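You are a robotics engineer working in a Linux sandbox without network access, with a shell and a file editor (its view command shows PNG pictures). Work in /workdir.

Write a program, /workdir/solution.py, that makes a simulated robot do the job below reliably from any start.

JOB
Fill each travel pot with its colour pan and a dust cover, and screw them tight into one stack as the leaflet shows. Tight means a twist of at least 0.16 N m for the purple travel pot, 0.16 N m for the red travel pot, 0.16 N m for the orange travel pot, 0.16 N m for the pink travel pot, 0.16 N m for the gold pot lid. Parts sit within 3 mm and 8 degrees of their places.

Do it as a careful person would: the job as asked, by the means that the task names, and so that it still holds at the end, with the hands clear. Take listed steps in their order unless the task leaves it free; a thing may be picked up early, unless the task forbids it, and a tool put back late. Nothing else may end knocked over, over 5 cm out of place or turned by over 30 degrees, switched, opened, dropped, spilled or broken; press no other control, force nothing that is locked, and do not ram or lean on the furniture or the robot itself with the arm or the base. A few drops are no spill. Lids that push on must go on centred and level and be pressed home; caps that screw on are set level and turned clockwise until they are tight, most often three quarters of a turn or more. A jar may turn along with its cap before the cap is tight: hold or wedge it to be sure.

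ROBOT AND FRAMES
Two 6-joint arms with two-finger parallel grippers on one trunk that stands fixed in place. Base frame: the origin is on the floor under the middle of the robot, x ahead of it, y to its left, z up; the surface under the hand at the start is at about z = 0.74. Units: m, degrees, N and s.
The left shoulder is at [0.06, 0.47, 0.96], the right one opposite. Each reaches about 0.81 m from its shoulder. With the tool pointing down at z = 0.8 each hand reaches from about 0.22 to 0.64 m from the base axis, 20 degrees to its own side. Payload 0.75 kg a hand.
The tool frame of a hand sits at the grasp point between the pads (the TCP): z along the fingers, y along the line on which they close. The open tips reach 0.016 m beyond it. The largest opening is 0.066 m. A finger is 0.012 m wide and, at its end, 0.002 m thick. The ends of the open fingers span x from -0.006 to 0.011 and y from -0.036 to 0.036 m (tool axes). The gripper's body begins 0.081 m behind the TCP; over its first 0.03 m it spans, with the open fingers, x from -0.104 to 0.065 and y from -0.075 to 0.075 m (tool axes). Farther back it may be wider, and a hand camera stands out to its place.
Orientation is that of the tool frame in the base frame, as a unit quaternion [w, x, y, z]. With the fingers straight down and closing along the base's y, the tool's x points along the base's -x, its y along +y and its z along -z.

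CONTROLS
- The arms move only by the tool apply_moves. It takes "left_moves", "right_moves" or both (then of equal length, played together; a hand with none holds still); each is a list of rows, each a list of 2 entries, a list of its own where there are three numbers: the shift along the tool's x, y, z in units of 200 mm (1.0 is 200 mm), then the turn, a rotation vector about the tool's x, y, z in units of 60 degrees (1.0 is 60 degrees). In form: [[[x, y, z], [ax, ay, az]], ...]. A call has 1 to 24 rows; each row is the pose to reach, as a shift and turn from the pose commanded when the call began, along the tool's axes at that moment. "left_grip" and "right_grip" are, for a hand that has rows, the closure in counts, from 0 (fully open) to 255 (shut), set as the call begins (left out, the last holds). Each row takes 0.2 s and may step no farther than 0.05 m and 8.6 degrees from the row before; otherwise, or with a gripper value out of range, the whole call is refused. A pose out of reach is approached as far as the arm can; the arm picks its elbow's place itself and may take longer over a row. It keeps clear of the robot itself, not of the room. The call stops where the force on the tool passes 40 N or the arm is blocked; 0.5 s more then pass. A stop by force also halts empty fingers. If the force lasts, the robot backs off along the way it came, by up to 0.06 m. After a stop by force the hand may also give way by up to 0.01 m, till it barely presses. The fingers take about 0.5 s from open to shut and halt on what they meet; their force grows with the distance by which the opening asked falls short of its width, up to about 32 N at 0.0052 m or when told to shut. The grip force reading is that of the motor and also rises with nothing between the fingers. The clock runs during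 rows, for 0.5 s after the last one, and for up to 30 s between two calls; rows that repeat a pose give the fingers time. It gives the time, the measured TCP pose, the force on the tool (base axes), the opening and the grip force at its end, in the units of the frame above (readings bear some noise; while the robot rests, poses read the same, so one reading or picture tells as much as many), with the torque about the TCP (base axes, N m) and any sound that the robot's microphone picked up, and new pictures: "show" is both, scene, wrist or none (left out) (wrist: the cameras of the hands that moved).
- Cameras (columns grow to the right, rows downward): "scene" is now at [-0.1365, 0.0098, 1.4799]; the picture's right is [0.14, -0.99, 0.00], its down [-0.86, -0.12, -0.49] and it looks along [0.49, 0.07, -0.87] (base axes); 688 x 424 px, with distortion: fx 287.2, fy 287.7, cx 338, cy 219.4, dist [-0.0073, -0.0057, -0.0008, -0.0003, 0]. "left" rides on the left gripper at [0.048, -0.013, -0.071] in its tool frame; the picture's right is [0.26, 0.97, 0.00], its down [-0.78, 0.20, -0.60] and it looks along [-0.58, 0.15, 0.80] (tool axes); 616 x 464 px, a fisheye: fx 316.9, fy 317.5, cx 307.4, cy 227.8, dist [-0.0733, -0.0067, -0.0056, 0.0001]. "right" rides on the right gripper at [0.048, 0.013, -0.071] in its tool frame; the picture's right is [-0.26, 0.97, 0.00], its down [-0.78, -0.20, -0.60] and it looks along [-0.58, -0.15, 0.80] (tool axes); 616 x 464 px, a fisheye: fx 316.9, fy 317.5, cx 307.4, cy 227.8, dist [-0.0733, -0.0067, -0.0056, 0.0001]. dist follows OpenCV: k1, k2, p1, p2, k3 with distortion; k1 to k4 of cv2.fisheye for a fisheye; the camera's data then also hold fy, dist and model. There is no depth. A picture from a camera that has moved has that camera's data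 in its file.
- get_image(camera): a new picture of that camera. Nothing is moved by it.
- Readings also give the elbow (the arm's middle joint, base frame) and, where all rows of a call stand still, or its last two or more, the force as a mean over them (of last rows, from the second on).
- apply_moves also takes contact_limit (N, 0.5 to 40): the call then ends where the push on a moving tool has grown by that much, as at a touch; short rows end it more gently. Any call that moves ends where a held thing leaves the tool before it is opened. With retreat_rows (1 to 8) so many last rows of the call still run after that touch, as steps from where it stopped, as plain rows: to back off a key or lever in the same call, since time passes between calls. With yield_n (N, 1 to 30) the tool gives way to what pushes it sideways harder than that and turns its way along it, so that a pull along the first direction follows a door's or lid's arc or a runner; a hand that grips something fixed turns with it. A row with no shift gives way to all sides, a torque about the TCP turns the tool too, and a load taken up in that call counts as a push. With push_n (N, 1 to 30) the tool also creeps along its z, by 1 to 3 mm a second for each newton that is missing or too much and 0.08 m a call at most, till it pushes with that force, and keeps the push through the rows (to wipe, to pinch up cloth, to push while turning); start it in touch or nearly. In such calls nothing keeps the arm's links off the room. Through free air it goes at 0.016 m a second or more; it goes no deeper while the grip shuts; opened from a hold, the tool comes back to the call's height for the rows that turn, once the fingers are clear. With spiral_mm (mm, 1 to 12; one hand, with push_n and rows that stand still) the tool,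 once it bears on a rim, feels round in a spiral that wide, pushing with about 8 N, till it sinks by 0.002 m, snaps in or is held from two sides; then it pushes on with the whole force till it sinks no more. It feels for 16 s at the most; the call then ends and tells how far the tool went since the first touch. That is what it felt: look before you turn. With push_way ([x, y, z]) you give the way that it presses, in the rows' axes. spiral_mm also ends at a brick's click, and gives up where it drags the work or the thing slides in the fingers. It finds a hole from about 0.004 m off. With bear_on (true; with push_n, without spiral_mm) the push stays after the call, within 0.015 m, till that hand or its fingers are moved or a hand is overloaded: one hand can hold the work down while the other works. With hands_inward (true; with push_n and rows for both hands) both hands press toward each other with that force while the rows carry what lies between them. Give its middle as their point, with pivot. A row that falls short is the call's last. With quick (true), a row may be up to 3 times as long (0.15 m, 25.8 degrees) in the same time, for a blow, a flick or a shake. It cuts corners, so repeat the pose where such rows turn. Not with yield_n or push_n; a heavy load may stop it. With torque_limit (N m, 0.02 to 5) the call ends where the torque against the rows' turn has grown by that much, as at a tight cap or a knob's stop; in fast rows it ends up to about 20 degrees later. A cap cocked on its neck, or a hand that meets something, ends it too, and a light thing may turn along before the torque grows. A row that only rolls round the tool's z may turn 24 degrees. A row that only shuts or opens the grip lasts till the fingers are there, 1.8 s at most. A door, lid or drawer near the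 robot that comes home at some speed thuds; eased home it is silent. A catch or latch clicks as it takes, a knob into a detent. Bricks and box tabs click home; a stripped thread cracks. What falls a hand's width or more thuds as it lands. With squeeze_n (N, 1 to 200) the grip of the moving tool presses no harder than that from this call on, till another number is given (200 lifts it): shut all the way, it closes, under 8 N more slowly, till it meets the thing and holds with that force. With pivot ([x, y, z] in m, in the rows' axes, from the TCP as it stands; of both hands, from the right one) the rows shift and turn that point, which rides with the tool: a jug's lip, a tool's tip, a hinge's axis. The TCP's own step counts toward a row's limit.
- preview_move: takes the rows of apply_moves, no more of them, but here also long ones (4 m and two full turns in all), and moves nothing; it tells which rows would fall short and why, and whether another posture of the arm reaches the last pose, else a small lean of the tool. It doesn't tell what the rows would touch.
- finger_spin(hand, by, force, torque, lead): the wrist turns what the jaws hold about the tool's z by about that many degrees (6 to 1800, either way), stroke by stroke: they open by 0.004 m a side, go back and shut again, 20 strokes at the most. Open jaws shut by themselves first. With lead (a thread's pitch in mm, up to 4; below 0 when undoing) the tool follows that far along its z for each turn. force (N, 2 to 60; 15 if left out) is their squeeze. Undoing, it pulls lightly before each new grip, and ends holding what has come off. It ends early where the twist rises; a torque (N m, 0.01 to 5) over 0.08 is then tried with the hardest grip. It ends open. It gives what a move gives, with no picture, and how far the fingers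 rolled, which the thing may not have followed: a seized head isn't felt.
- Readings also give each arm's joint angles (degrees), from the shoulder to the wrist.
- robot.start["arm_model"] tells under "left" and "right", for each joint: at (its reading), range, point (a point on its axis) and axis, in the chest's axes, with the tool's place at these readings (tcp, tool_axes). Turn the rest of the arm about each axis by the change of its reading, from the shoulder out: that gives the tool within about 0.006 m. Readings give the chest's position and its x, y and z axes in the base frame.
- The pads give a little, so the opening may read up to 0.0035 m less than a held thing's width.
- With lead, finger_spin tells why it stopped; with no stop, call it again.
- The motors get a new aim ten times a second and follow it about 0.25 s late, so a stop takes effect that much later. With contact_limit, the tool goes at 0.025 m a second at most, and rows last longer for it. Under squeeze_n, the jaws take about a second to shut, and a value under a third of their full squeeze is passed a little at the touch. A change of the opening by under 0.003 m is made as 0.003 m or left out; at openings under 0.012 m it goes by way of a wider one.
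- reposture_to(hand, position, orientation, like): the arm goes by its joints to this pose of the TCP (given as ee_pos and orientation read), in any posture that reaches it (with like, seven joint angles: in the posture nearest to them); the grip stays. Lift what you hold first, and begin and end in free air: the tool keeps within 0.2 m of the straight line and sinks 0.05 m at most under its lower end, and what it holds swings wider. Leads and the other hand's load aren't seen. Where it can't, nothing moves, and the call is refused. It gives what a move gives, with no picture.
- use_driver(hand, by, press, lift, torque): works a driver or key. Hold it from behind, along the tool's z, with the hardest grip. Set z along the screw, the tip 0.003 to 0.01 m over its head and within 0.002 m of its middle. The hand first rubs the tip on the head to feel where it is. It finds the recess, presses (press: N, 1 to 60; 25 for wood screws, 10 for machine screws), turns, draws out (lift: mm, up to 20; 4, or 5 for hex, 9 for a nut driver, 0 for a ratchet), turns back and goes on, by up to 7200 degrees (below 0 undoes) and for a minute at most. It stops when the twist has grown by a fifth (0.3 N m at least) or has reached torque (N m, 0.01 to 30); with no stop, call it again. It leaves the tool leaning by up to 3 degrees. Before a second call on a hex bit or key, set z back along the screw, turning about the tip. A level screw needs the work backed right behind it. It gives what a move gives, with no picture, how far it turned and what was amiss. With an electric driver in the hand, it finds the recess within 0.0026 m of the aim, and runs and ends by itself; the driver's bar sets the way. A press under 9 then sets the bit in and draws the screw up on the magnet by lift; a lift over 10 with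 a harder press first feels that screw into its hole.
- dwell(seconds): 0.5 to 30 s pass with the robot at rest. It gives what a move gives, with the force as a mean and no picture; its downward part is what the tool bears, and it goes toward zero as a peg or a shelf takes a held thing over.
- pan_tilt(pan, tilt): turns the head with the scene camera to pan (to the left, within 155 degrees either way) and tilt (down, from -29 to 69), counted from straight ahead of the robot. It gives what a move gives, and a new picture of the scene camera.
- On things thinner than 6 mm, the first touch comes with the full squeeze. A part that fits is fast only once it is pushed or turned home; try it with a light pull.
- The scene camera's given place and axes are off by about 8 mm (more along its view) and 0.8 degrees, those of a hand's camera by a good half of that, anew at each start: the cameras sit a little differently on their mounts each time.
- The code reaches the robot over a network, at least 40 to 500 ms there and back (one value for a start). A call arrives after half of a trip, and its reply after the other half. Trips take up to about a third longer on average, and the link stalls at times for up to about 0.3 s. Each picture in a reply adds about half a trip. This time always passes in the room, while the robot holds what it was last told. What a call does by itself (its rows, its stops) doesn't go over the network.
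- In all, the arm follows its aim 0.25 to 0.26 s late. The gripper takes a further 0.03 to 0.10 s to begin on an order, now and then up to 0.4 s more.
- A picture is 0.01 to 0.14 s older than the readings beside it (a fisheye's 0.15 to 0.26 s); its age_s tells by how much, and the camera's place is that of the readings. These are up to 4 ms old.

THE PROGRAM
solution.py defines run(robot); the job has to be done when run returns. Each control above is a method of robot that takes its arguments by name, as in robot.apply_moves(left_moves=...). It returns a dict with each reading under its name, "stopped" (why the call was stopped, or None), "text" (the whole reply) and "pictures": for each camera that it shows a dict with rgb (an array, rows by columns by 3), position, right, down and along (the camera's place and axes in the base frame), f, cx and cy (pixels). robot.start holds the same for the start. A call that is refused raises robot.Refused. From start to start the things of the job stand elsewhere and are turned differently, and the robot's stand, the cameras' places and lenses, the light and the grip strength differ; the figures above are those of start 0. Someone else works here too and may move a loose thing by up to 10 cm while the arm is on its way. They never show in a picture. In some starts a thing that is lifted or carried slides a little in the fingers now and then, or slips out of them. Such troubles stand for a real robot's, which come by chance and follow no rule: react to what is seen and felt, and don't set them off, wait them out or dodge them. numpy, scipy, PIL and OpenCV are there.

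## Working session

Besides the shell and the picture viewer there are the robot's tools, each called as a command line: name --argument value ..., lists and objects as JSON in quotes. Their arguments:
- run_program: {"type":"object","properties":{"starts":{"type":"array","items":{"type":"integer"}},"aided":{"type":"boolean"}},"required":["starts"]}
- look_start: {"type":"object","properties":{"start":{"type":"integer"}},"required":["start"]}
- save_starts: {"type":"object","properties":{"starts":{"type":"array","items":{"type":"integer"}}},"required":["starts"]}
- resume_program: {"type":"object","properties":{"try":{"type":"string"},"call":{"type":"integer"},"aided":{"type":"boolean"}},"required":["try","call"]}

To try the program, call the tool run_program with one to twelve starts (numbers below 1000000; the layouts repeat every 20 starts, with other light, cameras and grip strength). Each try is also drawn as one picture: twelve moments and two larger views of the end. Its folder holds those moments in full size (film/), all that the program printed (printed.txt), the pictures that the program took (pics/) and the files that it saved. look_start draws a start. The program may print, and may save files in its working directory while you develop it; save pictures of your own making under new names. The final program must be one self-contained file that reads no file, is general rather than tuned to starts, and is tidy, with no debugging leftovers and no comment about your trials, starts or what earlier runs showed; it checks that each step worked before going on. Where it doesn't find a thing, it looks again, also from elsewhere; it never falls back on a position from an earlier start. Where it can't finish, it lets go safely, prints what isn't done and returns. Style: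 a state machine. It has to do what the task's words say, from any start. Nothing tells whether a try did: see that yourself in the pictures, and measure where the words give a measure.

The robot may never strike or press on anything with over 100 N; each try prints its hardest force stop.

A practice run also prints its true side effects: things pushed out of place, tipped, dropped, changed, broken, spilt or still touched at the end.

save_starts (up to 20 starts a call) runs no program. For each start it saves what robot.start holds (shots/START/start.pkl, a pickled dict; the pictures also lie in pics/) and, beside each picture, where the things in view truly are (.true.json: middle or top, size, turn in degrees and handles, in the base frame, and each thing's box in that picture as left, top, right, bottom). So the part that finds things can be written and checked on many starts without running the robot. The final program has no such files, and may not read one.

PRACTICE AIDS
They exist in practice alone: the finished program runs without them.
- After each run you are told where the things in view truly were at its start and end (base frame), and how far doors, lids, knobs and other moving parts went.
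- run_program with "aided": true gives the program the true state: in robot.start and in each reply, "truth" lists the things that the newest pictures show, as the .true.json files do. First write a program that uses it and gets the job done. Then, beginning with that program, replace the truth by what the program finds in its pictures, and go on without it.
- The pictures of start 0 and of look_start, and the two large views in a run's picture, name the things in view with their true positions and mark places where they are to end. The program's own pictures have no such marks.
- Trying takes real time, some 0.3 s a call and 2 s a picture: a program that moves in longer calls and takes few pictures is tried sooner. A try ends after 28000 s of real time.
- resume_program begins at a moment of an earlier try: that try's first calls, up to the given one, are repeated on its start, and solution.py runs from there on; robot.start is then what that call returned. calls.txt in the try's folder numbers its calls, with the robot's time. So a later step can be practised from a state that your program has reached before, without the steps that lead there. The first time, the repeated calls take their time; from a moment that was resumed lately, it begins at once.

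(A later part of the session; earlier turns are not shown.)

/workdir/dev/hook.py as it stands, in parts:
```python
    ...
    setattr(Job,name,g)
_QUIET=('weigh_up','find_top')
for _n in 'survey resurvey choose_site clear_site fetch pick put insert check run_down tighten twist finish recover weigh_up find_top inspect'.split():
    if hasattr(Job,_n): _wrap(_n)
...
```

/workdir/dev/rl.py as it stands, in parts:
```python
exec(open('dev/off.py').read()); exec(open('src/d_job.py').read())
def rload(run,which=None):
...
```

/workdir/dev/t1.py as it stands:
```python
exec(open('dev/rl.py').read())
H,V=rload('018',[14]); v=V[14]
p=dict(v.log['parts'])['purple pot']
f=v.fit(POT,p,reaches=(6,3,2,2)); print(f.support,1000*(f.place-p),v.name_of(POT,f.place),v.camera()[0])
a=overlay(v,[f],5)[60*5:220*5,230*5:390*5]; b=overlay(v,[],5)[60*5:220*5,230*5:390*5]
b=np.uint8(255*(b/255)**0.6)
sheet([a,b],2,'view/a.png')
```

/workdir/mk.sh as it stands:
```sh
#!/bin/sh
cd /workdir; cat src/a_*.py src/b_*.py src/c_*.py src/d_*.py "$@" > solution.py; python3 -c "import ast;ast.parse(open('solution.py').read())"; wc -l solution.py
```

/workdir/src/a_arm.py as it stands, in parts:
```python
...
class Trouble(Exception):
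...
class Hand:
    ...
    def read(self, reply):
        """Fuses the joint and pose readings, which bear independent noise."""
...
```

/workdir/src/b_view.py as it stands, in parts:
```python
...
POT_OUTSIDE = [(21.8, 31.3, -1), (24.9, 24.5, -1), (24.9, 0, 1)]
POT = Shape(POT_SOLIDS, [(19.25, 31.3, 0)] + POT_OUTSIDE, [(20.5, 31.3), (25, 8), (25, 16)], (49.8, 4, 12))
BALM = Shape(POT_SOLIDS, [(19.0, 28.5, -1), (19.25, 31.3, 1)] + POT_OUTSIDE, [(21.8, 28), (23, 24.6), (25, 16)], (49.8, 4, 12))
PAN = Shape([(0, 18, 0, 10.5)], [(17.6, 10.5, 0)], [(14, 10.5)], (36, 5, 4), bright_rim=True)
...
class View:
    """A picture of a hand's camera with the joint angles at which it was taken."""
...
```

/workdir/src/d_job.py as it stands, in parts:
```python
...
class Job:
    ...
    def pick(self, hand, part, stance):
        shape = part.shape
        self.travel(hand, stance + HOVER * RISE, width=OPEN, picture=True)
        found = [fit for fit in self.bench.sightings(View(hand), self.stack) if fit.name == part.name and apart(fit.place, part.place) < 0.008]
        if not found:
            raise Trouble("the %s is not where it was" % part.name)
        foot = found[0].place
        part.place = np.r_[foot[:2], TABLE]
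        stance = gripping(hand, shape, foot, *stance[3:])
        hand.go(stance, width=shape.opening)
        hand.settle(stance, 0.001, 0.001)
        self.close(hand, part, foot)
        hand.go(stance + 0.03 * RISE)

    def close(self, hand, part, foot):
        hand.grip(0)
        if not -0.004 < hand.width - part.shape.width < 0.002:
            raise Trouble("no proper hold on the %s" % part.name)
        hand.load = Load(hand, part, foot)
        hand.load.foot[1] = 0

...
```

View /workdir/view/a.png

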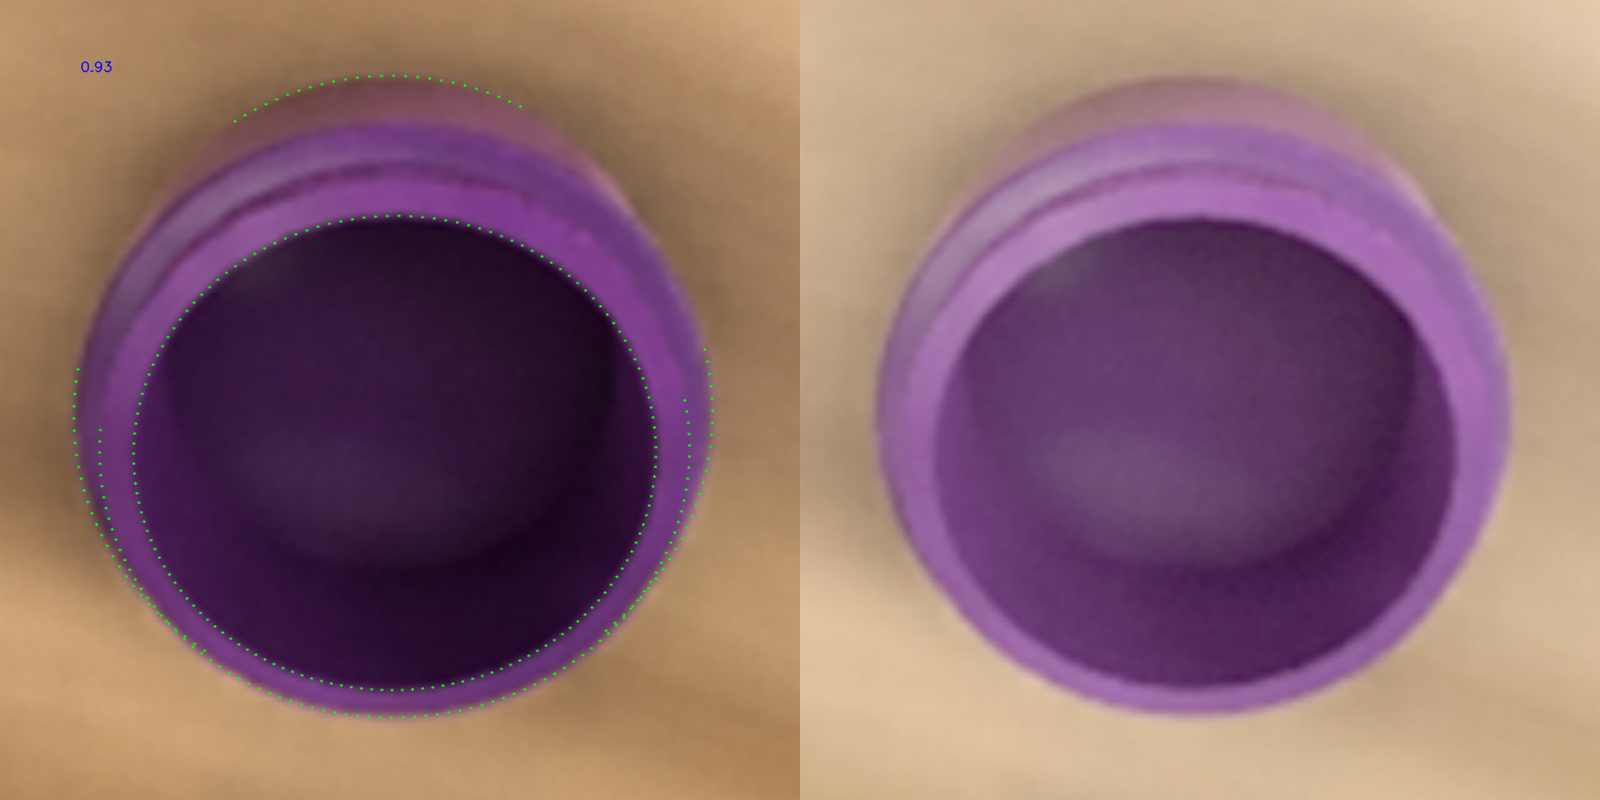

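```bash
cd /workdir && python3 - <<'EOF'
s=open('src/b_view.py').read()
s=s.replace('[(20.5, 31.3), (25, 8), (25, 16)]','[(20.5, 31.3), (24.45, 8), (24.45, 16)]').replace('[(21.8, 28), (23, 24.6), (25, 16)]','[(21.8, 28), (23, 24.6), (24.45, 16)]')
open('src/b_view.py','w').write(s)
s=open('src/d_job.py').read()
a=s.index("        found = [fit for fit in self.bench.sightings"); b=s.index("        part.place = np.r_[foot")
s=s[:a]+'''        foot = self.find_part(View(hand), shape, part.place).place
'''+s[b:]
s=s.replace('''    def close(self, hand''','''    def find_part(self, view, shape, place):
        fit = view.fit(shape, place, spread=(0.004, 0.004, 0.0012), reaches=(7, 4, 2, 2))
        if not fit or fit.support < 0.5:
            raise Trouble("not there")
        return fit

    def close(self, hand''')
open('src/d_job.py','w').write(s)
s=open('dev/hook.py').read()
s=s.replace("'find_top')","'find_top','find_part')").replace("find_top inspect","find_top find_part inspect")
open('dev/hook.py','w').write(s)
EOF
python3 dev/t1.py; ./mk.sh dev/hook.py
```

```text
0.9296875 [-0.98 -0.5   0.21] purple pot [ 0.44 -0.17  0.88]
1109 solution.py
```

run_program --starts '[1]' --aided true

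```text
start 1: the program ran to its end; ended at 728 s after 306 calls; force stops 0; side effects: none; picture: runs/019_start1/film.png
truly, at the start (base frame, m): black balm pot middle [0.333, -0.113, 0.756], turned 122.0 degrees; purple colour pan middle [0.607, 0.036, 0.745], turned -15.0 degrees; dust cover middle [0.66, -0.095, 0.745], turned 35.0 degrees; red colour pan middle [0.345, 0.083, 0.745], turned -162.0 degrees; dust cover middle [0.568, -0.051, 0.745], turned -90.0 degrees; orange colour pan middle [0.552, -0.131, 0.745], turned -5.0 degrees; dust cover middle [0.376, -0.342, 0.745], turned -83.0 degrees; pink colour pan middle [0.454, -0.28, 0.745], turned 142.0 degrees; dust cover middle [0.344, -0.257, 0.745], turned 16.0 degrees; purple travel pot middle [0.475, -0.154, 0.756], turned -106.0 degrees; red travel pot middle [0.359, 0.001, 0.756], turned 175.0 degrees; orange travel pot middle [0.63, -0.19, 0.756], turned -85.0 degrees; pink travel pot middle [0.447, 0.068, 0.756], turned 173.0 degrees; gold pot lid middle [0.449, -0.073, 0.746], turned -124.0 degrees; micellar water bottle middle [0.378, -0.47, 0.791], turned -90.0 degrees; white bottle cap middle [0.448, -0.47, 0.749], turned -90.0 degrees
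truly, at the end (base frame, m): black balm pot middle [0.326, -0.109, 0.756], turned 144.0 degrees; dust cover middle [0.66, -0.095, 0.745], turned 35.0 degrees; red colour pan middle [0.415, -0.11, 0.745], turned -20.0 degrees; dust cover middle [0.568, -0.051, 0.745], turned -90.0 degrees; orange colour pan middle [0.552, -0.131, 0.745], turned -5.0 degrees; dust cover middle [0.322, -0.108, 0.802], turned -69.0 degrees; pink colour pan middle [0.454, -0.28, 0.745], turned 142.0 degrees; dust cover middle [0.325, -0.108, 0.791], turned -164.0 degrees; purple travel pot middle [0.326, -0.109, 0.781], turned 134.0 degrees; red travel pot middle [0.416, -0.111, 0.756], turned -40.0 degrees; orange travel pot middle [0.406, -0.169, 0.765], turned 142.0 degrees; pink travel pot middle [0.447, 0.068, 0.756], turned 173.0 degrees; gold pot lid middle [0.45, -0.072, 0.746], turned -126.0 degrees; micellar water bottle middle [0.378, -0.47, 0.791], turned -90.0 degrees; pink lip cream middle [0.513, 0.505, 0.773], turned -98.0 degrees; white bottle cap middle [0.448, -0.47, 0.749], turned -90.0 degrees
ERR Trouble('no proper hold on the stack') (766, 'close')
done 7 calls 306 views 59 real 984
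```

```bash
cd /workdir; awk '/^CHOOSE_SITE/{f=1} f' runs/019_start1/trace.txt | cut -c1-190 | sed 's/  */ /g' | head -135
```

```text
CHOOSE_SITE 0 
site [ 0.34 -0.11 0.74] right
CLEAR_SITE 0 
FETCH 0 
PICK 0 right purple pot
 #19 79.6 r st [ 426.18 -100.3 843.13 -39.5 -0.29] w 66.0 F [1.1, 1.9, 3.1] M [-0.09, 0.25, -0.06] 
 #20 83.0 r st [ 480.04 -149.73 806.62 -0.12 -0.08] w 66.0 F [-3.1, -2.1, -2.0] M [0.1, -0.21, 0.03] 
 miss [-0.05 -0.08 -1.38 -0.12 -0.08] lag [-0.1 -0.14 0.03 0.3 0.04 -0.35]
 view 14 right black pot [ 333 -113 756] t0 y122
 top: support 0.94 [ 479.03 -150.88 740.25] moved [-0.27 -0.62 0.25] axis [0. 0.]
 #21 85.1 r st [ 480.18 -150.57 760.18 -0.04 0.04] w 66.0 F [1.4, 1.2, 0.2] M [0.03, 0.04, 0.0] 
 miss [ 0.35 -0.29 -0.07 -0.04 0.04] lag [ 0.03 0. -0.01 0.07 0.05 -0.08]
 #22 86.6 r st [ 480.28 -150.48 760.36 -0.04 0.08] w 49.2 F [-1.8, -1.0, -0.4] M [0.1, -0.23, 0.03] 
 #23 88.4 r st [ 479.92 -150.85 790.19 -0.15 -0.06] w 49.2 F [-0.1, 0.6, -2.5] M [0.13, -0.26, 0.01] 
 miss [ 0.09 -0.58 -0.06 -0.15 -0.06] lag [ 0.01 0.01 -0.03 0.08 -0.03 -0.21]
INSERT 0 
 #24 91.1 r st [356.08 -85.81 813.32 0.25 0.16] w 49.2 F [3.6, 4.0, -0.9] M [-0.04, 0.12, -0.02] 
 miss [-0.25 0.15 -0.09 0.25 0.16] lag [-0.02 0.08 -0.16 -0.03 0.23 0.28]
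 view 15 right black pot [ 333 -113 756] t0 y122 | purple pot [351 -90 809] t0 y-91
 held: support 0.99 foot [ 0.75 0.05 19.85] was [ 1.27 0. 20.11] axis [ 0.17 -0.25 -57.29] was [ -0.08 -0.06 -57.3 ]
 top: support 0.58 [ 337.69 -109.96 740.57] moved [-0.33 -0.25 0.57] axis [-0. 0.]
 #25 93.2 r st [ 338.77 -108.53 796.79 -0.05 0.11] w 49.2 F [3.9, 4.4, -1.5] M [-0.24, 0.08, 0.01] 
 miss [ 0.3 0.43 -0.19 -0.05 0.11] lag [-0.02 -0.04 0.03 0.07 0.11 -0.12]
 #26 94.6 r st [ 338.69 -108.58 797.07 0.05 0.13] w 49.2 F [4.2, 4.5, -0.5] M [-0.22, 0.11, 0.04] 
 miss [0.23 0.38 0.09 0.05 0.13] lag [-0.03 0.01 0. 0.07 0.12 -0.02]
 #27 96.2 r st [ 338.18 -109.36 789.98 -0.24 0.13] w 49.2 F [1.0, 2.0, -0.1] M [-0.22, 0.02, 0.03] 
 miss [-0.28 -0.41 0.3 -0.24 0.13] lag [-0.02 0.15 -0.26 0.08 0.19 -0.31]
 view 16 right black pot [ 333 -113 756] t0 y122 | purple pot [ 333 -113 786] t0 y-91
 held: support 0.97 foot [ 0.99 0.06 19.7 ] was [ 1.27 0. 20.11] axis [ -0.09 -0.3 -57.29] was [ -0.08 -0.06 -57.3 ]
 #28 97.1 r st [ 338.1 -109.31 789.98 -0.25 0.12] w 66.0 F [0.5, 2.0, 0.0] M [-0.08, -0.03, 0.03] 
 #29 98.9 r st [ 338.24 -109.87 815.19 -0.02 -0.05] w 66.0 F [0.2, 0.9, -0.6] M [-0.07, 0.16, -0.07] 
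 miss [-0.22 -0.91 0.21 -0.02 -0.05] lag [ 0.05 0.11 -0.17 -0. 0.01 -0.02]
 #30 100.9 r st [355.89 -86.17 839.63 0.06 -0.05] w 66.0 F [0.6, -0.7, -1.8] M [0.04, -0.08, 0.04] 
 miss [-0.11 0.04 -1.17 0.06 -0.05] lag [-0.01 -0.11 -0.01 -0.02 0.08 0.1 ]
 view 17 right black pot [ 333 -113 756] t0 y122 | purple pot [ 333 -113 785] t0 y-91
RUN_DOWN 1 
 top: support 0.83 [ 337.52 -109.96 770.27] moved [-0.17 0.01 0.77] axis [0. 0.]
 #31 105.8 r st [345.54 -99.93 831.42 87.13 -0.11] w 66.0 F [7.5, 8.9, -3.7] M [-0.22, 0.03, 0.03] 
 #32 110.5 r st [ 335.93 -109.54 824.89 149.88 -0.05] w 66.0 F [-3.3, -4.5, -1.5] M [0.15, -0.17, 0.03] 
 miss [-0.66 0.8 0.39 -0.12 -0.05] lag [-0.09 0.06 -0.06 -0.15 0.1 0.01]
 #33 112.5 r st [ 337.33 -111.01 790.32 150.15 -0.11] w 66.0 F [-2.1, -1.7, -0.7] M [0.26, -0.08, -0.02] 
 miss [ 0.74 -0.67 0.82 0.15 -0.11] lag [ 0.1 0.12 -0.06 0.14 -0. 0.04]
 #34 113.9 r st [ 336.73 -111.35 789.25 150.05 0.11] w 66.0 F [1.1, 0.5, -1.2] M [-0.24, 0.08, 0.04] 
 miss [ 0.14 -1.01 -0.25 0.05 0.11] lag [ 0.08 0. -0.06 0.04 -0.08 -0. ]
 #35 115.3 r st [ 337.57 -110.63 789.84 149.94 -0.12] w 66.0 F [1.3, 1.5, -1.9] M [0.07, 0.02, -0.06] 
 miss [ 0.98 -0.29 0.34 -0.06 -0.12] lag [ 0.07 0.02 0.04 0.14 0.01 -0.2 ]
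 #36 116.7 r st [ 336.7 -110.65 790. 150.33 0.03] w 66.0 F [0.3, 1.0, -0.6] M [-0.2, 0.08, 0.03] 
 miss [ 0.11 -0.31 0.5 0.33 0.03] lag [-0.01 0.01 0.05 0.14 -0.19 0.2 ]
 #37 118.2 r st [ 336.5 -110.22 789.96 150.16 0.04] w 49.0 F [1.5, 0.5, 0.2] M [-0.07, -0.04, 0.07] 
 #38 119.8 r st [ 337.25 -109.43 789.94 150.27 -0.23] w 49.0 F [0.2, 0.2, 4.2] M [-0.06, -0.07, -0.02] 
 miss [ 0.65 0.91 4.44 0.27 -0.23] lag [ 0.01 0.5 0.11 -0.03 -0.33 0.31]
 #39 124.5 r st [ 338.21 -108.11 789.49 99.24 -0.23] w 49.0 F [-5.6, -7.8, 8.5] M [0.02, -0.11, 0.03] 
 #40 129.1 r st [ 340.33 -108.34 788.77 -11.25 0.35] w 49.0 F [-4.5, -5.0, 8.5] M [-0.14, 0.01, 0.13] 
 #41 133.7 r st [ 341.72 -110.91 788.26 -115.54 -0.04] w 49.0 F [4.9, 4.1, 0.5] M [-0.23, 0.05, 0.09] 
 #42 138.1 r st [ 340.62 -110.41 788.23 -149.72 -0.72] w 49.0 F [-1.7, -2.0, 1.9] M [0.19, -0.17, 0.0] 
 miss [ 3.23 0.54 5.06 0.28 -0.72] lag [ 0.27 0.67 -0.07 0.02 0.25 0.27]
 #43 139.5 r st [ 340.44 -110.74 788.1 -149.41 -0.58] w 49.0 F [-0.9, 1.9, 0.6] M [-0.18, 0.03, 0.02] 
 miss [-0.18 -0.32 -0.13 0.32 0.14] lag [ 0.05 -0.07 0.11 -0.12 -0.26 0.43]
 #44 140.6 r st [ 341.08 -110.78 788.17 -149.32 -0.59] w 66.0 F [1.1, 1.6, 0.3] M [-0.15, 0.21, -0.02] 
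 #45 142.4 r st [ 340.4 -111.75 822.5 -149.29 -0.66] w 66.0 F [-2.6, -0.9, -0.7] M [0.07, -0.14, 0.03] 
 miss [-0.68 -0.97 -0.67 0.03 -0.06] lag [ 0.01 0.13 -0.43 -0.01 0.3 0.04]
 #46 147.2 r st [348.46 -98. 831.67 -63.02 -0.19] w 66.0 F [-6.0, -8.7, 0.0] M [0.18, -0.06, -0.04] 
 #47 151.8 r st [355.05 -85.86 840.29 0.15 -0.08] w 66.0 F [-0.2, 0.2, -1.5] M [-0.02, -0.06, 0.07] 
 miss [-0.95 0.34 -0.51 0.15 -0.08] lag [-0.13 -0.04 -0.01 0.09 -0.02 0.07]
 view 18 right black pot [ 336 -113 756] t0 y48 | purple pot [ 336 -113 784] t0 y-31
 top: support 0.30 [ 337.76 -109.61 767.38] moved [0.25 0.35 0.21] axis [0. 0.]
 #48 156.7 r st [ 345.1 -100.31 830.28 86.95 -0.14] w 66.0 F [6.5, 10.0, -2.7] M [-0.23, 0.12, 0.02] 
 #49 161.3 r st [ 337.2 -110.26 821.96 149.86 -0.14] w 66.0 F [2.3, 3.1, -1.4] M [-0.11, 0.02, 0.07] 
 miss [ 0.35 -0.27 -0.21 -0.14 -0.14] lag [ 0.09 0.09 -0.19 -0.06 0.29 -0.08]
 #50 163.2 r st [ 335.84 -109.6 786.94 149.96 0.07] w 66.0 F [3.7, 3.9, -1.8] M [-0.17, 0.06, 0.06] 
 miss [-1. 0.39 -0.23 -0.04 0.07] lag [-0.1 0.01 -0.07 -0.17 0.04 0.11]
 #51 164.6 r st [ 336.16 -110.07 786.92 149.78 -0.01] w 66.0 F [1.7, 4.7, -1.5] M [-0.22, 0.07, 0.06] 
 miss [-0.68 -0.08 -0.25 -0.22 -0.01] lag [-0.08 0.02 -0.13 0.06 0.08 -0.28]
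 #52 166.1 r st [ 335.91 -110.01 786.89 149.96 0.05] w 49.0 F [3.0, 3.8, 0.1] M [-0.21, 0.07, 0.05] 
 #53 167.5 r st [ 336.97 -109.06 786.96 150.04 -0.38] w 49.0 F [0.7, 0.3, 4.8] M [-0.25, 0.13, 0.0] 
 miss [ 0.13 0.93 3.79 0.04 -0.38] lag [-0.11 0.52 -0.08 0.14 -0.07 -0.1 ]
 #54 172.1 r st [ 339.28 -108.24 787.03 99.53 -0.26] w 49.0 F [-2.8, -5.2, 6.5] M [-0.23, 0.07, 0.04] 
 #55 176.7 r st [ 343.71 -109.67 785.97 -11.06 0.57] w 49.0 F [-1.9, -4.3, 6.5] M [-0.11, 0.09, 0.08] 
 #56 181.3 r st [ 343.47 -111.51 785.56 -115.43 -0.13] w 49.0 F [8.0, 8.4, -0.2] M [-0.33, 0.12, 0.1] 
 #57 185.8 r st [ 338.64 -109.42 785.46 -149.85 -0.53] w 49.0 F [1.7, 3.4, 3.8] M [-0.32, 0.17, 0.03] 
 miss [ 1.01 1.18 3.96 0.15 -0.53] lag [ 0.04 0.53 -0.06 -0.1 0.09 0.26]
 #58 187.3 r st [ 338.02 -109.98 785.58 -149.72 -0.34] w 49.0 F [-0.3, -0.2, -0.3] M [-0.18, 0.09, 0.03] 
 miss [-0.62 -0.57 0.12 0.12 0.19] lag [-0.07 0.06 -0.08 0.15 -0.13 -0.02]
 #59 188.3 r st [ 338.3 -109.15 785.47 -149.71 -0.6 ] w 66.0 F [2.0, 2.8, -0.6] M [-0.23, 0.09, 0.02] 
 #60 190.1 r st [ 338.3 -110.95 819.09 -149.79 -0.64] w 66.0 F [0.1, -0.8, -1.5] M [0.13, 0.01, 0.0] 
 miss [ 0. -1.79 -1.37 -0.08 -0.05] lag [ 0.11 0.11 -0.55 0.1 0.45 -0.15]
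 #61 194.9 r st [348.2 -97.64 831.36 -63.21 -0.4 ] w 66.0 F [-6.5, -9.0, 1.0] M [0.24, -0.07, -0.06] 
 #62 199.5 r st [355.47 -86.39 840.12 0.13 -0.24] w 66.0 F [0.4, 0.0, -1.6] M [0.06, -0.14, 0.04] 
 miss [-0.53 -0.19 -0.68 0.13 -0.24] lag [-0.06 -0.13 0.09 0.1 -0.19 0.06]
 view 19 right black pot [ 334 -108 756] t0 y-66 | purple pot [ 334 -108 782] t0 y29
 top: support 0.33 [ 337.92 -109.07 768.44] moved [0.15 0.53 2.94] axis [ 0. -0.]
TIGHTEN 1 
 #63 203.1 r st [ 344.94 -101.3 828.69 -57.2 -0.3 ] w 66.0 F [7.7, 9.7, -3.1] M [-0.17, 0.19, -0.02] 
 #64 206.3 r st [ 339.15 -110.34 820.67 -91.93 0.11] w 66.0 F [0.2, 0.0, -1.0] M [0.05, -0.09, 0.02] 
 miss [ 0.46 -0.63 0.17 -0.14 0.11] lag [ 0.05 0.05 -0.04 0.16 -0.01 -0.22]
 #65 208.3 r st [ 337.76 -109.17 785.95 -91.65 0.09] w 66.0 F [3.1, 4.8, -0.4] M [-0.26, 0.09, -0.02] 
 miss [-0.93 0.54 0.45 0.13 0.09] lag [-0.18 0.06 -0.02 0.1 -0.05 0.02]
 #66 209.7 r st [ 337.44 -109.71 784.44 -91.73 0.11] w 66.0 F [-1.3, -1.0, -1.3] M [0.2, -0.21, 0.05] 
 miss [-1.25 -0. -1.06 0.05 0.11] lag [-0.17 -0.12 -0. 0.13 -0.06 -0.09]
 #67 211.1 r st [ 338.76 -110.06 784.88 -92.01 0.03] w 66.0 F [3.6, 2.8, -2.3] M [0.06, 0.06, -0.05] 
 miss [ 0.06 -0.36 -0.62 -0.23 0.03] lag [ 0.02 -0.06 -0.03 0.04 0.05 -0.27]
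 #68 214.8 l st [301.93 -30.66 884.62 0.1 90.01] w 66.0 F [-1.9, 5.3, 5.1] M [0.18, 0.04, -0.07] 
 #69 216.3 r st [ 338.26 -110.14 784.86 -91.52 -0.05] w 48.8 F [3.4, 3.8, -0.5] M [-0.24, 0.08, 0.06] 
 #70 218.6 r st [ 337.07 -111.76 855.54 -92.04 0.02] w 48.8 F [-2.1, -3.0, -3.3] M [0.05, -0.15, 0.06] 
 miss [-1.62 -2.06 -2.46 -0.25 0.02] lag [-0.02 -0.02 -0.43 0.02 0.09 -0.22]
 #71 220.8 l st [316.12 -68.43 818.63 0.04 89.75] w 66.0 F [0.1, 0.4, -0.8] M [0.08, 0.08, 0.07] 
 miss [-0.85 2.21 -1.37 0.04 -0.25] lag [-0.01 0.08 -0.48 -0.05 0.2 0.09]
 view 20 left black pot [ 330 -113 827] t0 y-66 | purple pot [ 330 -113 853] t0 y29
 #72 222.9 l st [ 335.35 -110.49 819.7 -0.02 89.6 ] w 66.0 F [-1.1, 1.7, -0.3] M [0.16, 0.14, 0.08] 
 miss [-0.93 0.8 -0.3 -0.02 -0.4 ] lag [-0.02 0.25 -0.36 0.05 -0.25 -0.1 ]
 #73 224.3 l st [ 336.57 -111.42 819.59 0.04 89.93] w 66.0 F [0.4, -2.2, -1.9] M [-0.07, 0.03, 0.1] 
 miss [ 0.29 -0.13 -0.41 0.04 -0.07] lag [-0. -0.05 0.08 -0.07 -0.1 0.01]
 #74 225.8 l st [ 337.64 -110.94 819.81 0.04 89.96] w 45.8 F [0.4, 2.2, 0.2] M [-0.12, -0.07, -0.01] 
 view 21 left black pot [ 330 -112 827] t0 y-66 | purple pot [ 330 -112 854] t0 y29
TWIST 1 right
 #75 226.9 r st [ 337.37 -111.03 856.67 -95.62 0.06] w 48.8 F [-3.3, -3.9, -1.9] M [0.34, -0.06, 0.02] 
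 lag [-0.06 0.01 -0.24 0.04 -0.03 0.18]
 #76 227.9 r st [ 337.44 -111.39 856.77 -99.33 0.07] w 48.8 F [-3.3, -5.6, -3.0] M [0.19, -0.23, 0.11] 
 lag [-0.01 0.02 -0.23 0.02 -0.12 0.48]
 #77 228.9 r st [ 337.48 -111.41 856.99 -103.33 0.12] w 48.8 F [-4.3, -4.2, -2.7] M [0.31, -0.09, 0.0] 
 lag [-0.01 -0. -0.16 0.02 -0.23 0.48]
 #78 229.9 r st [ 337.83 -111.24 857.05 -107.12 0.12] w 48.8 F [-3.0, -3.2, -2.8] M [0.09, -0.22, 0.12] 
 lag [ 0.01 0.01 -0.16 0.03 -0.14 0.68]
 #79 230.9 r st [ 337.67 -111.66 857.2 -111.35 0.27] w 48.8 F [-1.7, -4.2, -2.7] M [0.31, -0.07, -0.03] 
 lag [-0.01 0.01 -0.13 0.12 -0.31 0.38]
 #80 231.9 r st [ 337.99 -111.36 857.17 -115.23 0.18] w 48.8 F [-2.7, -3.6, -2.5] M [0.08, -0.26, 0.08] 
 lag [ 0.03 -0. -0.12 0.03 -0.2 0.57]
 #81 232.9 r st [ 338.05 -111.39 857.23 -119.23 0.28] w 48.8 F [-3.3, -4.8, -1.4] M [0.15, -0.16, 0.07] 
 lag [ 0. 0.01 -0.11 0.14 -0.2 0.48]
 #82 233.9 r st [ 338.04 -111.4 857.39 -122.85 0.32] w 48.8 F [-2.6, -5.5, -1.4] M [0.1, -0.25, 0.11] 
 lag [ 0.01 -0.01 -0.04 0.12 -0.31 0.88]
 #83 235.1 r st [ 338.69 -111.16 857.37 -127.14 0.16] w 48.8 F [-1.9, -3.2, -0.7] M [-0.06, -0.13, 0.08] 
 lag [ 0.09 -0.01 -0.06 0.02 -0.12 0.67]
 #84 236.1 r st [ 338.54 -111.27 857.49 -131.04 0.21] w 48.8 F [-3.9, -4.5, -1.6] M [0.08, -0.25, 0.13] 
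 lag [ 0.09 -0.01 -0.04 0.02 -0.21 0.77]
```

```bash
cd /workdir && awk '/^TWIST 1/{f=1} f' runs/019_start1/trace.txt | grep -v '^     miss\|^  #' | cut -c1-170 | sed 's/  */ /g' | awk '/^ lag/{printf "%s ", $NF; next} {print}' | head -120
```

```text
TWIST 1 right
0.18] 0.48] 0.48] 0.68] 0.38] 0.57] 0.48] 0.88] 0.67] 0.77] 0.47] 0.68] 0.37] 0.77] 0.57] 0.68] ]  view 22 right black pot [ 334 -111 756] t0 y-67 | purple pot [ 334 -111 781] t0 y-34
 top: support 0.80 [ 338.34 -107.35 766.47] moved [0.42 1.72 0.97] axis [0. 0.]
FETCH 1 
PICK 1 left purple pan
 view 23 left black pot [ 334 -111 756] t0 y-67 | purple pot [ 334 -111 781] t0 y-34
 top: support 1.00 [611.4 41.06 741.01] moved [0.59 1.06 1.01] axis [-0. -0.]
PUT 1 left
 view 24 left black pot [ 334 -111 756] t0 y-67 | purple pot [ 334 -111 781] t0 y-34
 held: support 1.00 foot [ 7.08 0.07 19.83] was [ 7.9 0. 20.42] axis [-30.71 0.55 -48.37] was [-31.53 0.13 -47.84]
FETCH 1 
PICK 1 right purple pan
 view 25 right black pot [ 334 -111 756] t0 y-67 | purple pot [ 334 -111 781] t0 y-34
 top: support 1.00 [418.88 -12.07 739.92] moved [-1.12 -2.07 -0.08] axis [0. 0.]
INSERT 1 
 view 26 right black pot [ 334 -111 756] t0 y-67 | purple pot [ 334 -111 781] t0 y-34 | purple pan [351 -87 824] t0 y71
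 held: support 1.00 foot [ 1.97 -0.14 21.06] was [ 1.45 0. 21.7 ] axis [ -0.05 0.14 -57.3 ] was [ 0.14 -0.27 -57.29]
 top: support 0.74 [ 338.15 -107.34 766.41] moved [-0.19 0.01 0.91] axis [0. 0.]
 view 27 right black pot [ 334 -111 756] t0 y-67 | purple pot [ 334 -111 781] t0 y-34 | purple pan [ 332 -112 801] t0 y71
 held: support 1.00 foot [ 2. -0.1 20.99] was [ 1.45 0. 21.7 ] axis [ -0.1 0.07 -57.3 ] was [ 0.14 -0.27 -57.29]
 view 28 right black pot [ 334 -110 756] t0 y-67 | purple pan [ 333 -111 781] t0 y72 | purple pot [ 334 -110 781] t0 y-34
FETCH 2 
PICK 2 right cover
 view 29 right black pot [ 334 -110 756] t0 y-67 | purple pan [ 333 -111 781] t0 y72 | purple pot [ 334 -110 781] t0 y-34
 top: support 1.00 [ 349.37 -253.7 741.53] moved [0.22 0.09 1.53] axis [-0. 0.]
INSERT 2 
 view 30 right purple pan [ 333 -111 781] t0 y72 | purple pot [ 334 -110 781] t0 y-34 | cover [352 -88 823] t1 y31
 held: support 0.87 foot [ 0.56 -0.14 20.95] was [ 0.8 0. 20.15] axis [ -0.01 0.34 -57.29] was [ -0.07 -0.04 -57.3 ]
 top: support 0.53 [ 339.18 -107.32 764.68] moved [ 1.03 0.03 -0.82] axis [0. 0.]
 view 31 right purple pot [ 337 -108 781] t0 y-32 | purple pan [ 336 -109 782] t2 y75 | cover [ 336 -109 793] t3 y29
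 held: support 0.50 foot [ 1.08 0.27 19.05] was [ 0.8 0. 20.15] axis [ -0.26 -0.55 -57.29] was [ -0.07 -0.04 -57.3 ]
 view 32 right purple pan [ 336 -109 781] t0 y75 | purple pot [ 337 -108 781] t0 y-32 | cover [ 336 -109 792] t0 y29
FETCH 3 
PICK 3 right red pot
 view 33 right purple pan [ 336 -109 781] t0 y75 | purple pot [ 337 -108 781] t0 y-32 | cover [ 336 -109 792] t0 y29
 top: support 0.92 [362.35 4.37 740.75] moved [-0.28 -0.19 0.75] axis [-0. -0.]
INSERT 3 
 view 34 right purple pot [ 337 -108 781] t0 y-32 | cover [ 336 -109 792] t0 y29 | red pot [354 -87 832] t0 y170
 held: support 0.99 foot [ 1.9 -0.01 20.12] was [ 1.95 0. 19.49] axis [ 0.2 0.06 -57.3 ] was [ -0.23 0.03 -57.3 ]
 top: support 0.31 [ 339.05 -108.02 766.28] moved [-0.13 -0.7 0.78] axis [-0. -0.]
 view 35 right purple pot [ 338 -107 781] t0 y-32 | cover [ 337 -107 792] t0 y29 | red pot [ 335 -110 813] t0 y170
 held: support 0.99 foot [ 1.88 -0.03 20.14] was [ 1.95 0. 19.49] axis [ 0.25 0.1 -57.3 ] was [ -0.23 0.03 -57.3 ]
 view 36 right purple pot [ 337 -107 781] t0 y-32 | cover [ 337 -107 792] t0 y29 | red pot [ 332 -114 810] t15 y169
RUN_DOWN 4 
 top: support 0.33 [ 338.15 -108.52 794.37] moved [-0.9 -0.5 -0.63] axis [ 0. -0.]
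 view 37 right purple pot [ 333 -107 781] t0 y35 | cover [ 334 -107 791] t0 y95 | red pot [ 335 -113 810] t12 y-132
 top: support 0.36 [ 338.42 -109.08 793.05] moved [ 0.28 -0.55 0.38] axis [-0. 0.]
 view 38 right purple pot [ 332 -109 781] t0 y135 | cover [ 332 -109 791] t0 y-166 | red pot [ 335 -110 812] t3 y-71
 top: support 0.27 [ 339.57 -108.53 792.12] moved [1.15 0.55 1.12] axis [-0. -0.]
TIGHTEN 4 
 view 39 left purple pot [ 331 -111 781] t0 y136 | cover [ 332 -110 791] t0 y-165 | red pot [ 335 -111 856] t4 y-72
 view 40 left purple pot [ 331 -111 781] t0 y136 | cover [ 332 -110 791] t0 y-165 | red pot [ 335 -111 856] t4 y-71
TWIST 4 right
0.36] -0.24] 0.56] -0.14] 0.16] -0.04] 0.16] 0.47] -0.13] 0.46] -0.04] 0.36] 0.07] 0.27] 0.06] 0.27] ]  view 41 right purple pot [ 326 -110 781] t0 y136 | cover [ 325 -109 791] t0 y-161 | red pot [ 343 -110 808] t23 y-133
 top: support 0.26 [ 338.15 -109.25 791.84] moved [-1.43 -0.72 0.84] axis [-0. -0.]
FETCH 4 
PICK 4 left red pan
 view 42 left purple pot [ 326 -110 781] t0 y136 | cover [ 325 -109 791] t0 y-161 | red pot [ 343 -110 808] t23 y-133
 top: support 1.00 [349.22 86.38 740.11] moved [0.25 0.45 0.11] axis [ 0. -0.]
PUT 4 left
 view 43 left purple pot [ 326 -110 781] t0 y136 | cover [ 325 -109 791] t0 y-161 | red pot [ 343 -110 808] t23 y-133
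 held: support 0.86 foot [ 1. 0.27 20.59] was [ 1.47 0. 21.33] axis [ 0.05 -0.9 -57.29] was [ -0.02 0.13 -57.3 ]
FETCH 4 
PICK 4 right red pan
 view 44 right purple pot [ 326 -110 781] t0 y136 | cover [ 325 -109 791] t0 y-161 | red pot [ 343 -110 808] t23 y-133
 top: support 1.00 [339.94 38.71 740.21] moved [-0.06 -1.29 0.21] axis [-0. 0.]
INSERT 4 
 view 45 right cover [ 325 -109 791] t0 y-161 | red pot [ 343 -110 808] t23 y-133 | red pan [353 -89 849] t0 y-174
 held: support 0.95 foot [ 0.31 -0.18 20.26] was [ 0.95 0. 21.18] axis [ 0.26 0.75 -57.29] was [ 0.02 0.11 -57.3 ]
 top: support 0.22 [ 338.41 -109.26 791.79] moved [ 0.26 -0.01 0.79] axis [-0. -0.]
 view 46 right cover [ 326 -109 791] t1 y-161 | red pot [ 345 -108 807] t23 y-134 | red pan [ 337 -108 835] t3 y-175
 held: support 1.00 foot [ 0.5 0.01 20.64] was [ 0.95 0. 21.18] axis [ -2.77 -0.7 -57.22] was [ 0.02 0.11 -57.3 ]
 view 47 right purple pan [ 326 -108 781] t0 y-119 | purple pot [ 326 -109 781] t0 y136 | cover [ 325 -109 791] t0 y-161
FETCH 5 
PICK 5 right cover
 view 48 right purple pan [ 326 -108 781] t0 y-119 | purple pot [ 326 -109 781] t0 y136 | cover [ 325 -109 791] t0 y-161
 top: support 1.00 [ 381.64 -339.34 741.06] moved [ 0.73 -0.04 1.06] axis [-0. 0.]
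INSERT 5 
 view 49 right purple pot [ 326 -109 781] t0 y136 | cover [ 325 -109 791] t0 y-161 | cover [351 -90 848] t0 y-53
 held: support 0.90 foot [ 1.5 -0.11 19.88] was [ 0.99 0. 19.53] axis [ -0.09 -0.14 -57.3 ] was [ -0.01 0.06 -57.3 ]
 top: support 0.21 [ 338.83 -110.07 793.3 ] moved [ 0.42 -0.81 2.3 ] axis [0. 0.]
 view 50 right purple pot [ 326 -109 781] t0 y136 | cover [ 325 -109 791] t0 y-161 | cover [ 334 -113 818] t0 y-53
 held: support 0.90 foot [ 1.56 -0.03 19.74] was [ 0.99 0. 19.53] axis [ -0.2 0.05 -57.3 ] was [ -0.01 0.06 -57.3 ]
 view 51 right purple pot [ 326 -109 781] t0 y136 | cover [ 325 -109 791] t0 y-161 | cover [ 333 -113 802] t1 y-53
FETCH 6 
PICK 6 right orange pot
 view 52 right purple pot [ 326 -109 781] t0 y136 | cover [ 325 -109 791] t0 y-161 | cover [ 333 -113 802] t1 y-53
 top: support 0.96 [ 636.08 -185.14 741.46] moved [ 0.75 -0.06 1.46] axis [-0. -0.]
PUT 6 right
 view 53 right purple pot [ 326 -109 781] t0 y136 | cover [ 325 -109 791] t0 y-161 | cover [ 333 -113 802] t1 y-53
 held: support 1.00 foot [ 6.86 -0.09 21.78] was [ 6.26 0. 21.91] axis [-14.55 0.22 -55.42] was [-14.56 0.04 -55.41]
FETCH 6 
PICK 6 right orange pot
 view 54 right purple pot [ 326 -109 781] t0 y136 | cover [ 325 -109 791] t0 y-161 | cover [ 333 -113 802] t1 y-53
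 top: support 0.94 [ 589.94 -220.43 740.01] moved [-0.06 -0.43 0.01] axis [-0. 0.]
INSERT 6 
 view 55 right cover [ 325 -109 791] t0 y-161 | cover [ 333 -113 802] t1 y-53 | orange pot [353 -90 859] t0 y-59
 held: support 0.99 foot [ 0.21 -0.03 19.49] was [ 1.03 0. 19.54] axis [ 0.49 -0. -57.29] was [ 0.12 0.02 -57.3 ]
 top: support 0.29 [ 338.65 -109.72 791.65] moved [-0.18 0.36 0.65] axis [0. 0.]
 view 56 right cover [ 325 -109 791] t0 y-161 | cover [ 333 -113 802] t1 y-53 | orange pot [ 334 -112 836] t0 y-59
 held: support 0.99 foot [ 0.19 -0.08 19.51] was [ 1.03 0. 19.54] axis [ 0.5 0.08 -57.29] was [ 0.12 0.02 -57.3 ]
 view 57 right cover [ 325 -109 791] t0 y-161 | cover [ 333 -113 802] t0 y-53 | orange pot [ 335 -112 816] t0 y-59
RUN_DOWN 7 
 top: support 0.37 [ 340.11 -108.86 811.58] moved [ 1.46 0.85 -8.92] axis [0. 0.]
 view 58 right purple pot [ 326 -109 781] t0 y134 | cover [ 325 -108 791] t0 y-164 | cover [ 322 -108 802] t1 y-69
 top: support 0.18 [ 340.09 -109.24 815.08] moved [-0.02 -0.37 -3.09] axis [-0. -0.]
Traceback (most recent call last):
 File "solution.py", line 1104, in run
 try: _run(robot)
 ~~~~^^^^^^^
 File "solution.py", line 1038, in run
 Job(robot).run()
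 ~~~~~~~~~~~~~~^^
 File "solution.py", line 731, in run
 state = state()
 File "solution.py", line 1089, in g
 try: r=f(self,*a,**k)
 ~^^^^^^^^^^^^^
 File "solution.py", line 970, in run_down
 self.close(hand, part, foot + rest * UP)
```

```bash
cd /workdir && python3 dev/rl.py show 019 15 16 17 18 19 20 21 22 24 && cat runs/019_start1/calls.txt | sed -n '20,24p' | cut -c1-200; ls -la --time-style=full-iso runs/019_start1 | head -12
```

```text
20 83.0 s apply_moves
21 85.1 s apply_moves
22 86.6 s apply_moves
23 88.4 s apply_moves
24 91.1 s apply_moves
total 24028
drwxr-xr-x  4 agent agent     4096 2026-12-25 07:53:40.645636382 +0000 .
drwxr-xr-x 43 agent agent     4096 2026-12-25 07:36:47.541599354 +0000 ..
-rw-r--r--  1 agent agent     7209 1970-01-01 00:00:00.000000000 +0000 calls.txt
drwxr-xr-x  2 agent agent     4096 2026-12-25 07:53:40.617636381 +0000 film
-rw-r--r--  1 agent agent  1490963 1970-01-01 00:00:00.000000000 +0000 film.png
-rw-r--r--  1 agent agent 22946573 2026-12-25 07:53:12.353635348 +0000 log.pkl
drwxr-xr-x  2 agent agent     4096 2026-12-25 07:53:00.164222820 +0000 pics
-rw-r--r--  1 agent agent       93 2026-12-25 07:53:12.341635348 +0000 printed.txt
-rw-r--r--  1 agent agent    58220 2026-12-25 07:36:47.547690143 +0000 solution.py
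-rw-r--r--  1 agent agent    61982 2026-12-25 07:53:12.341635348 +0000 trace.txtsrc/b_view.py:226: RuntimeWarning: invalid value encountered in divide
  ring /= ring.sum()
```

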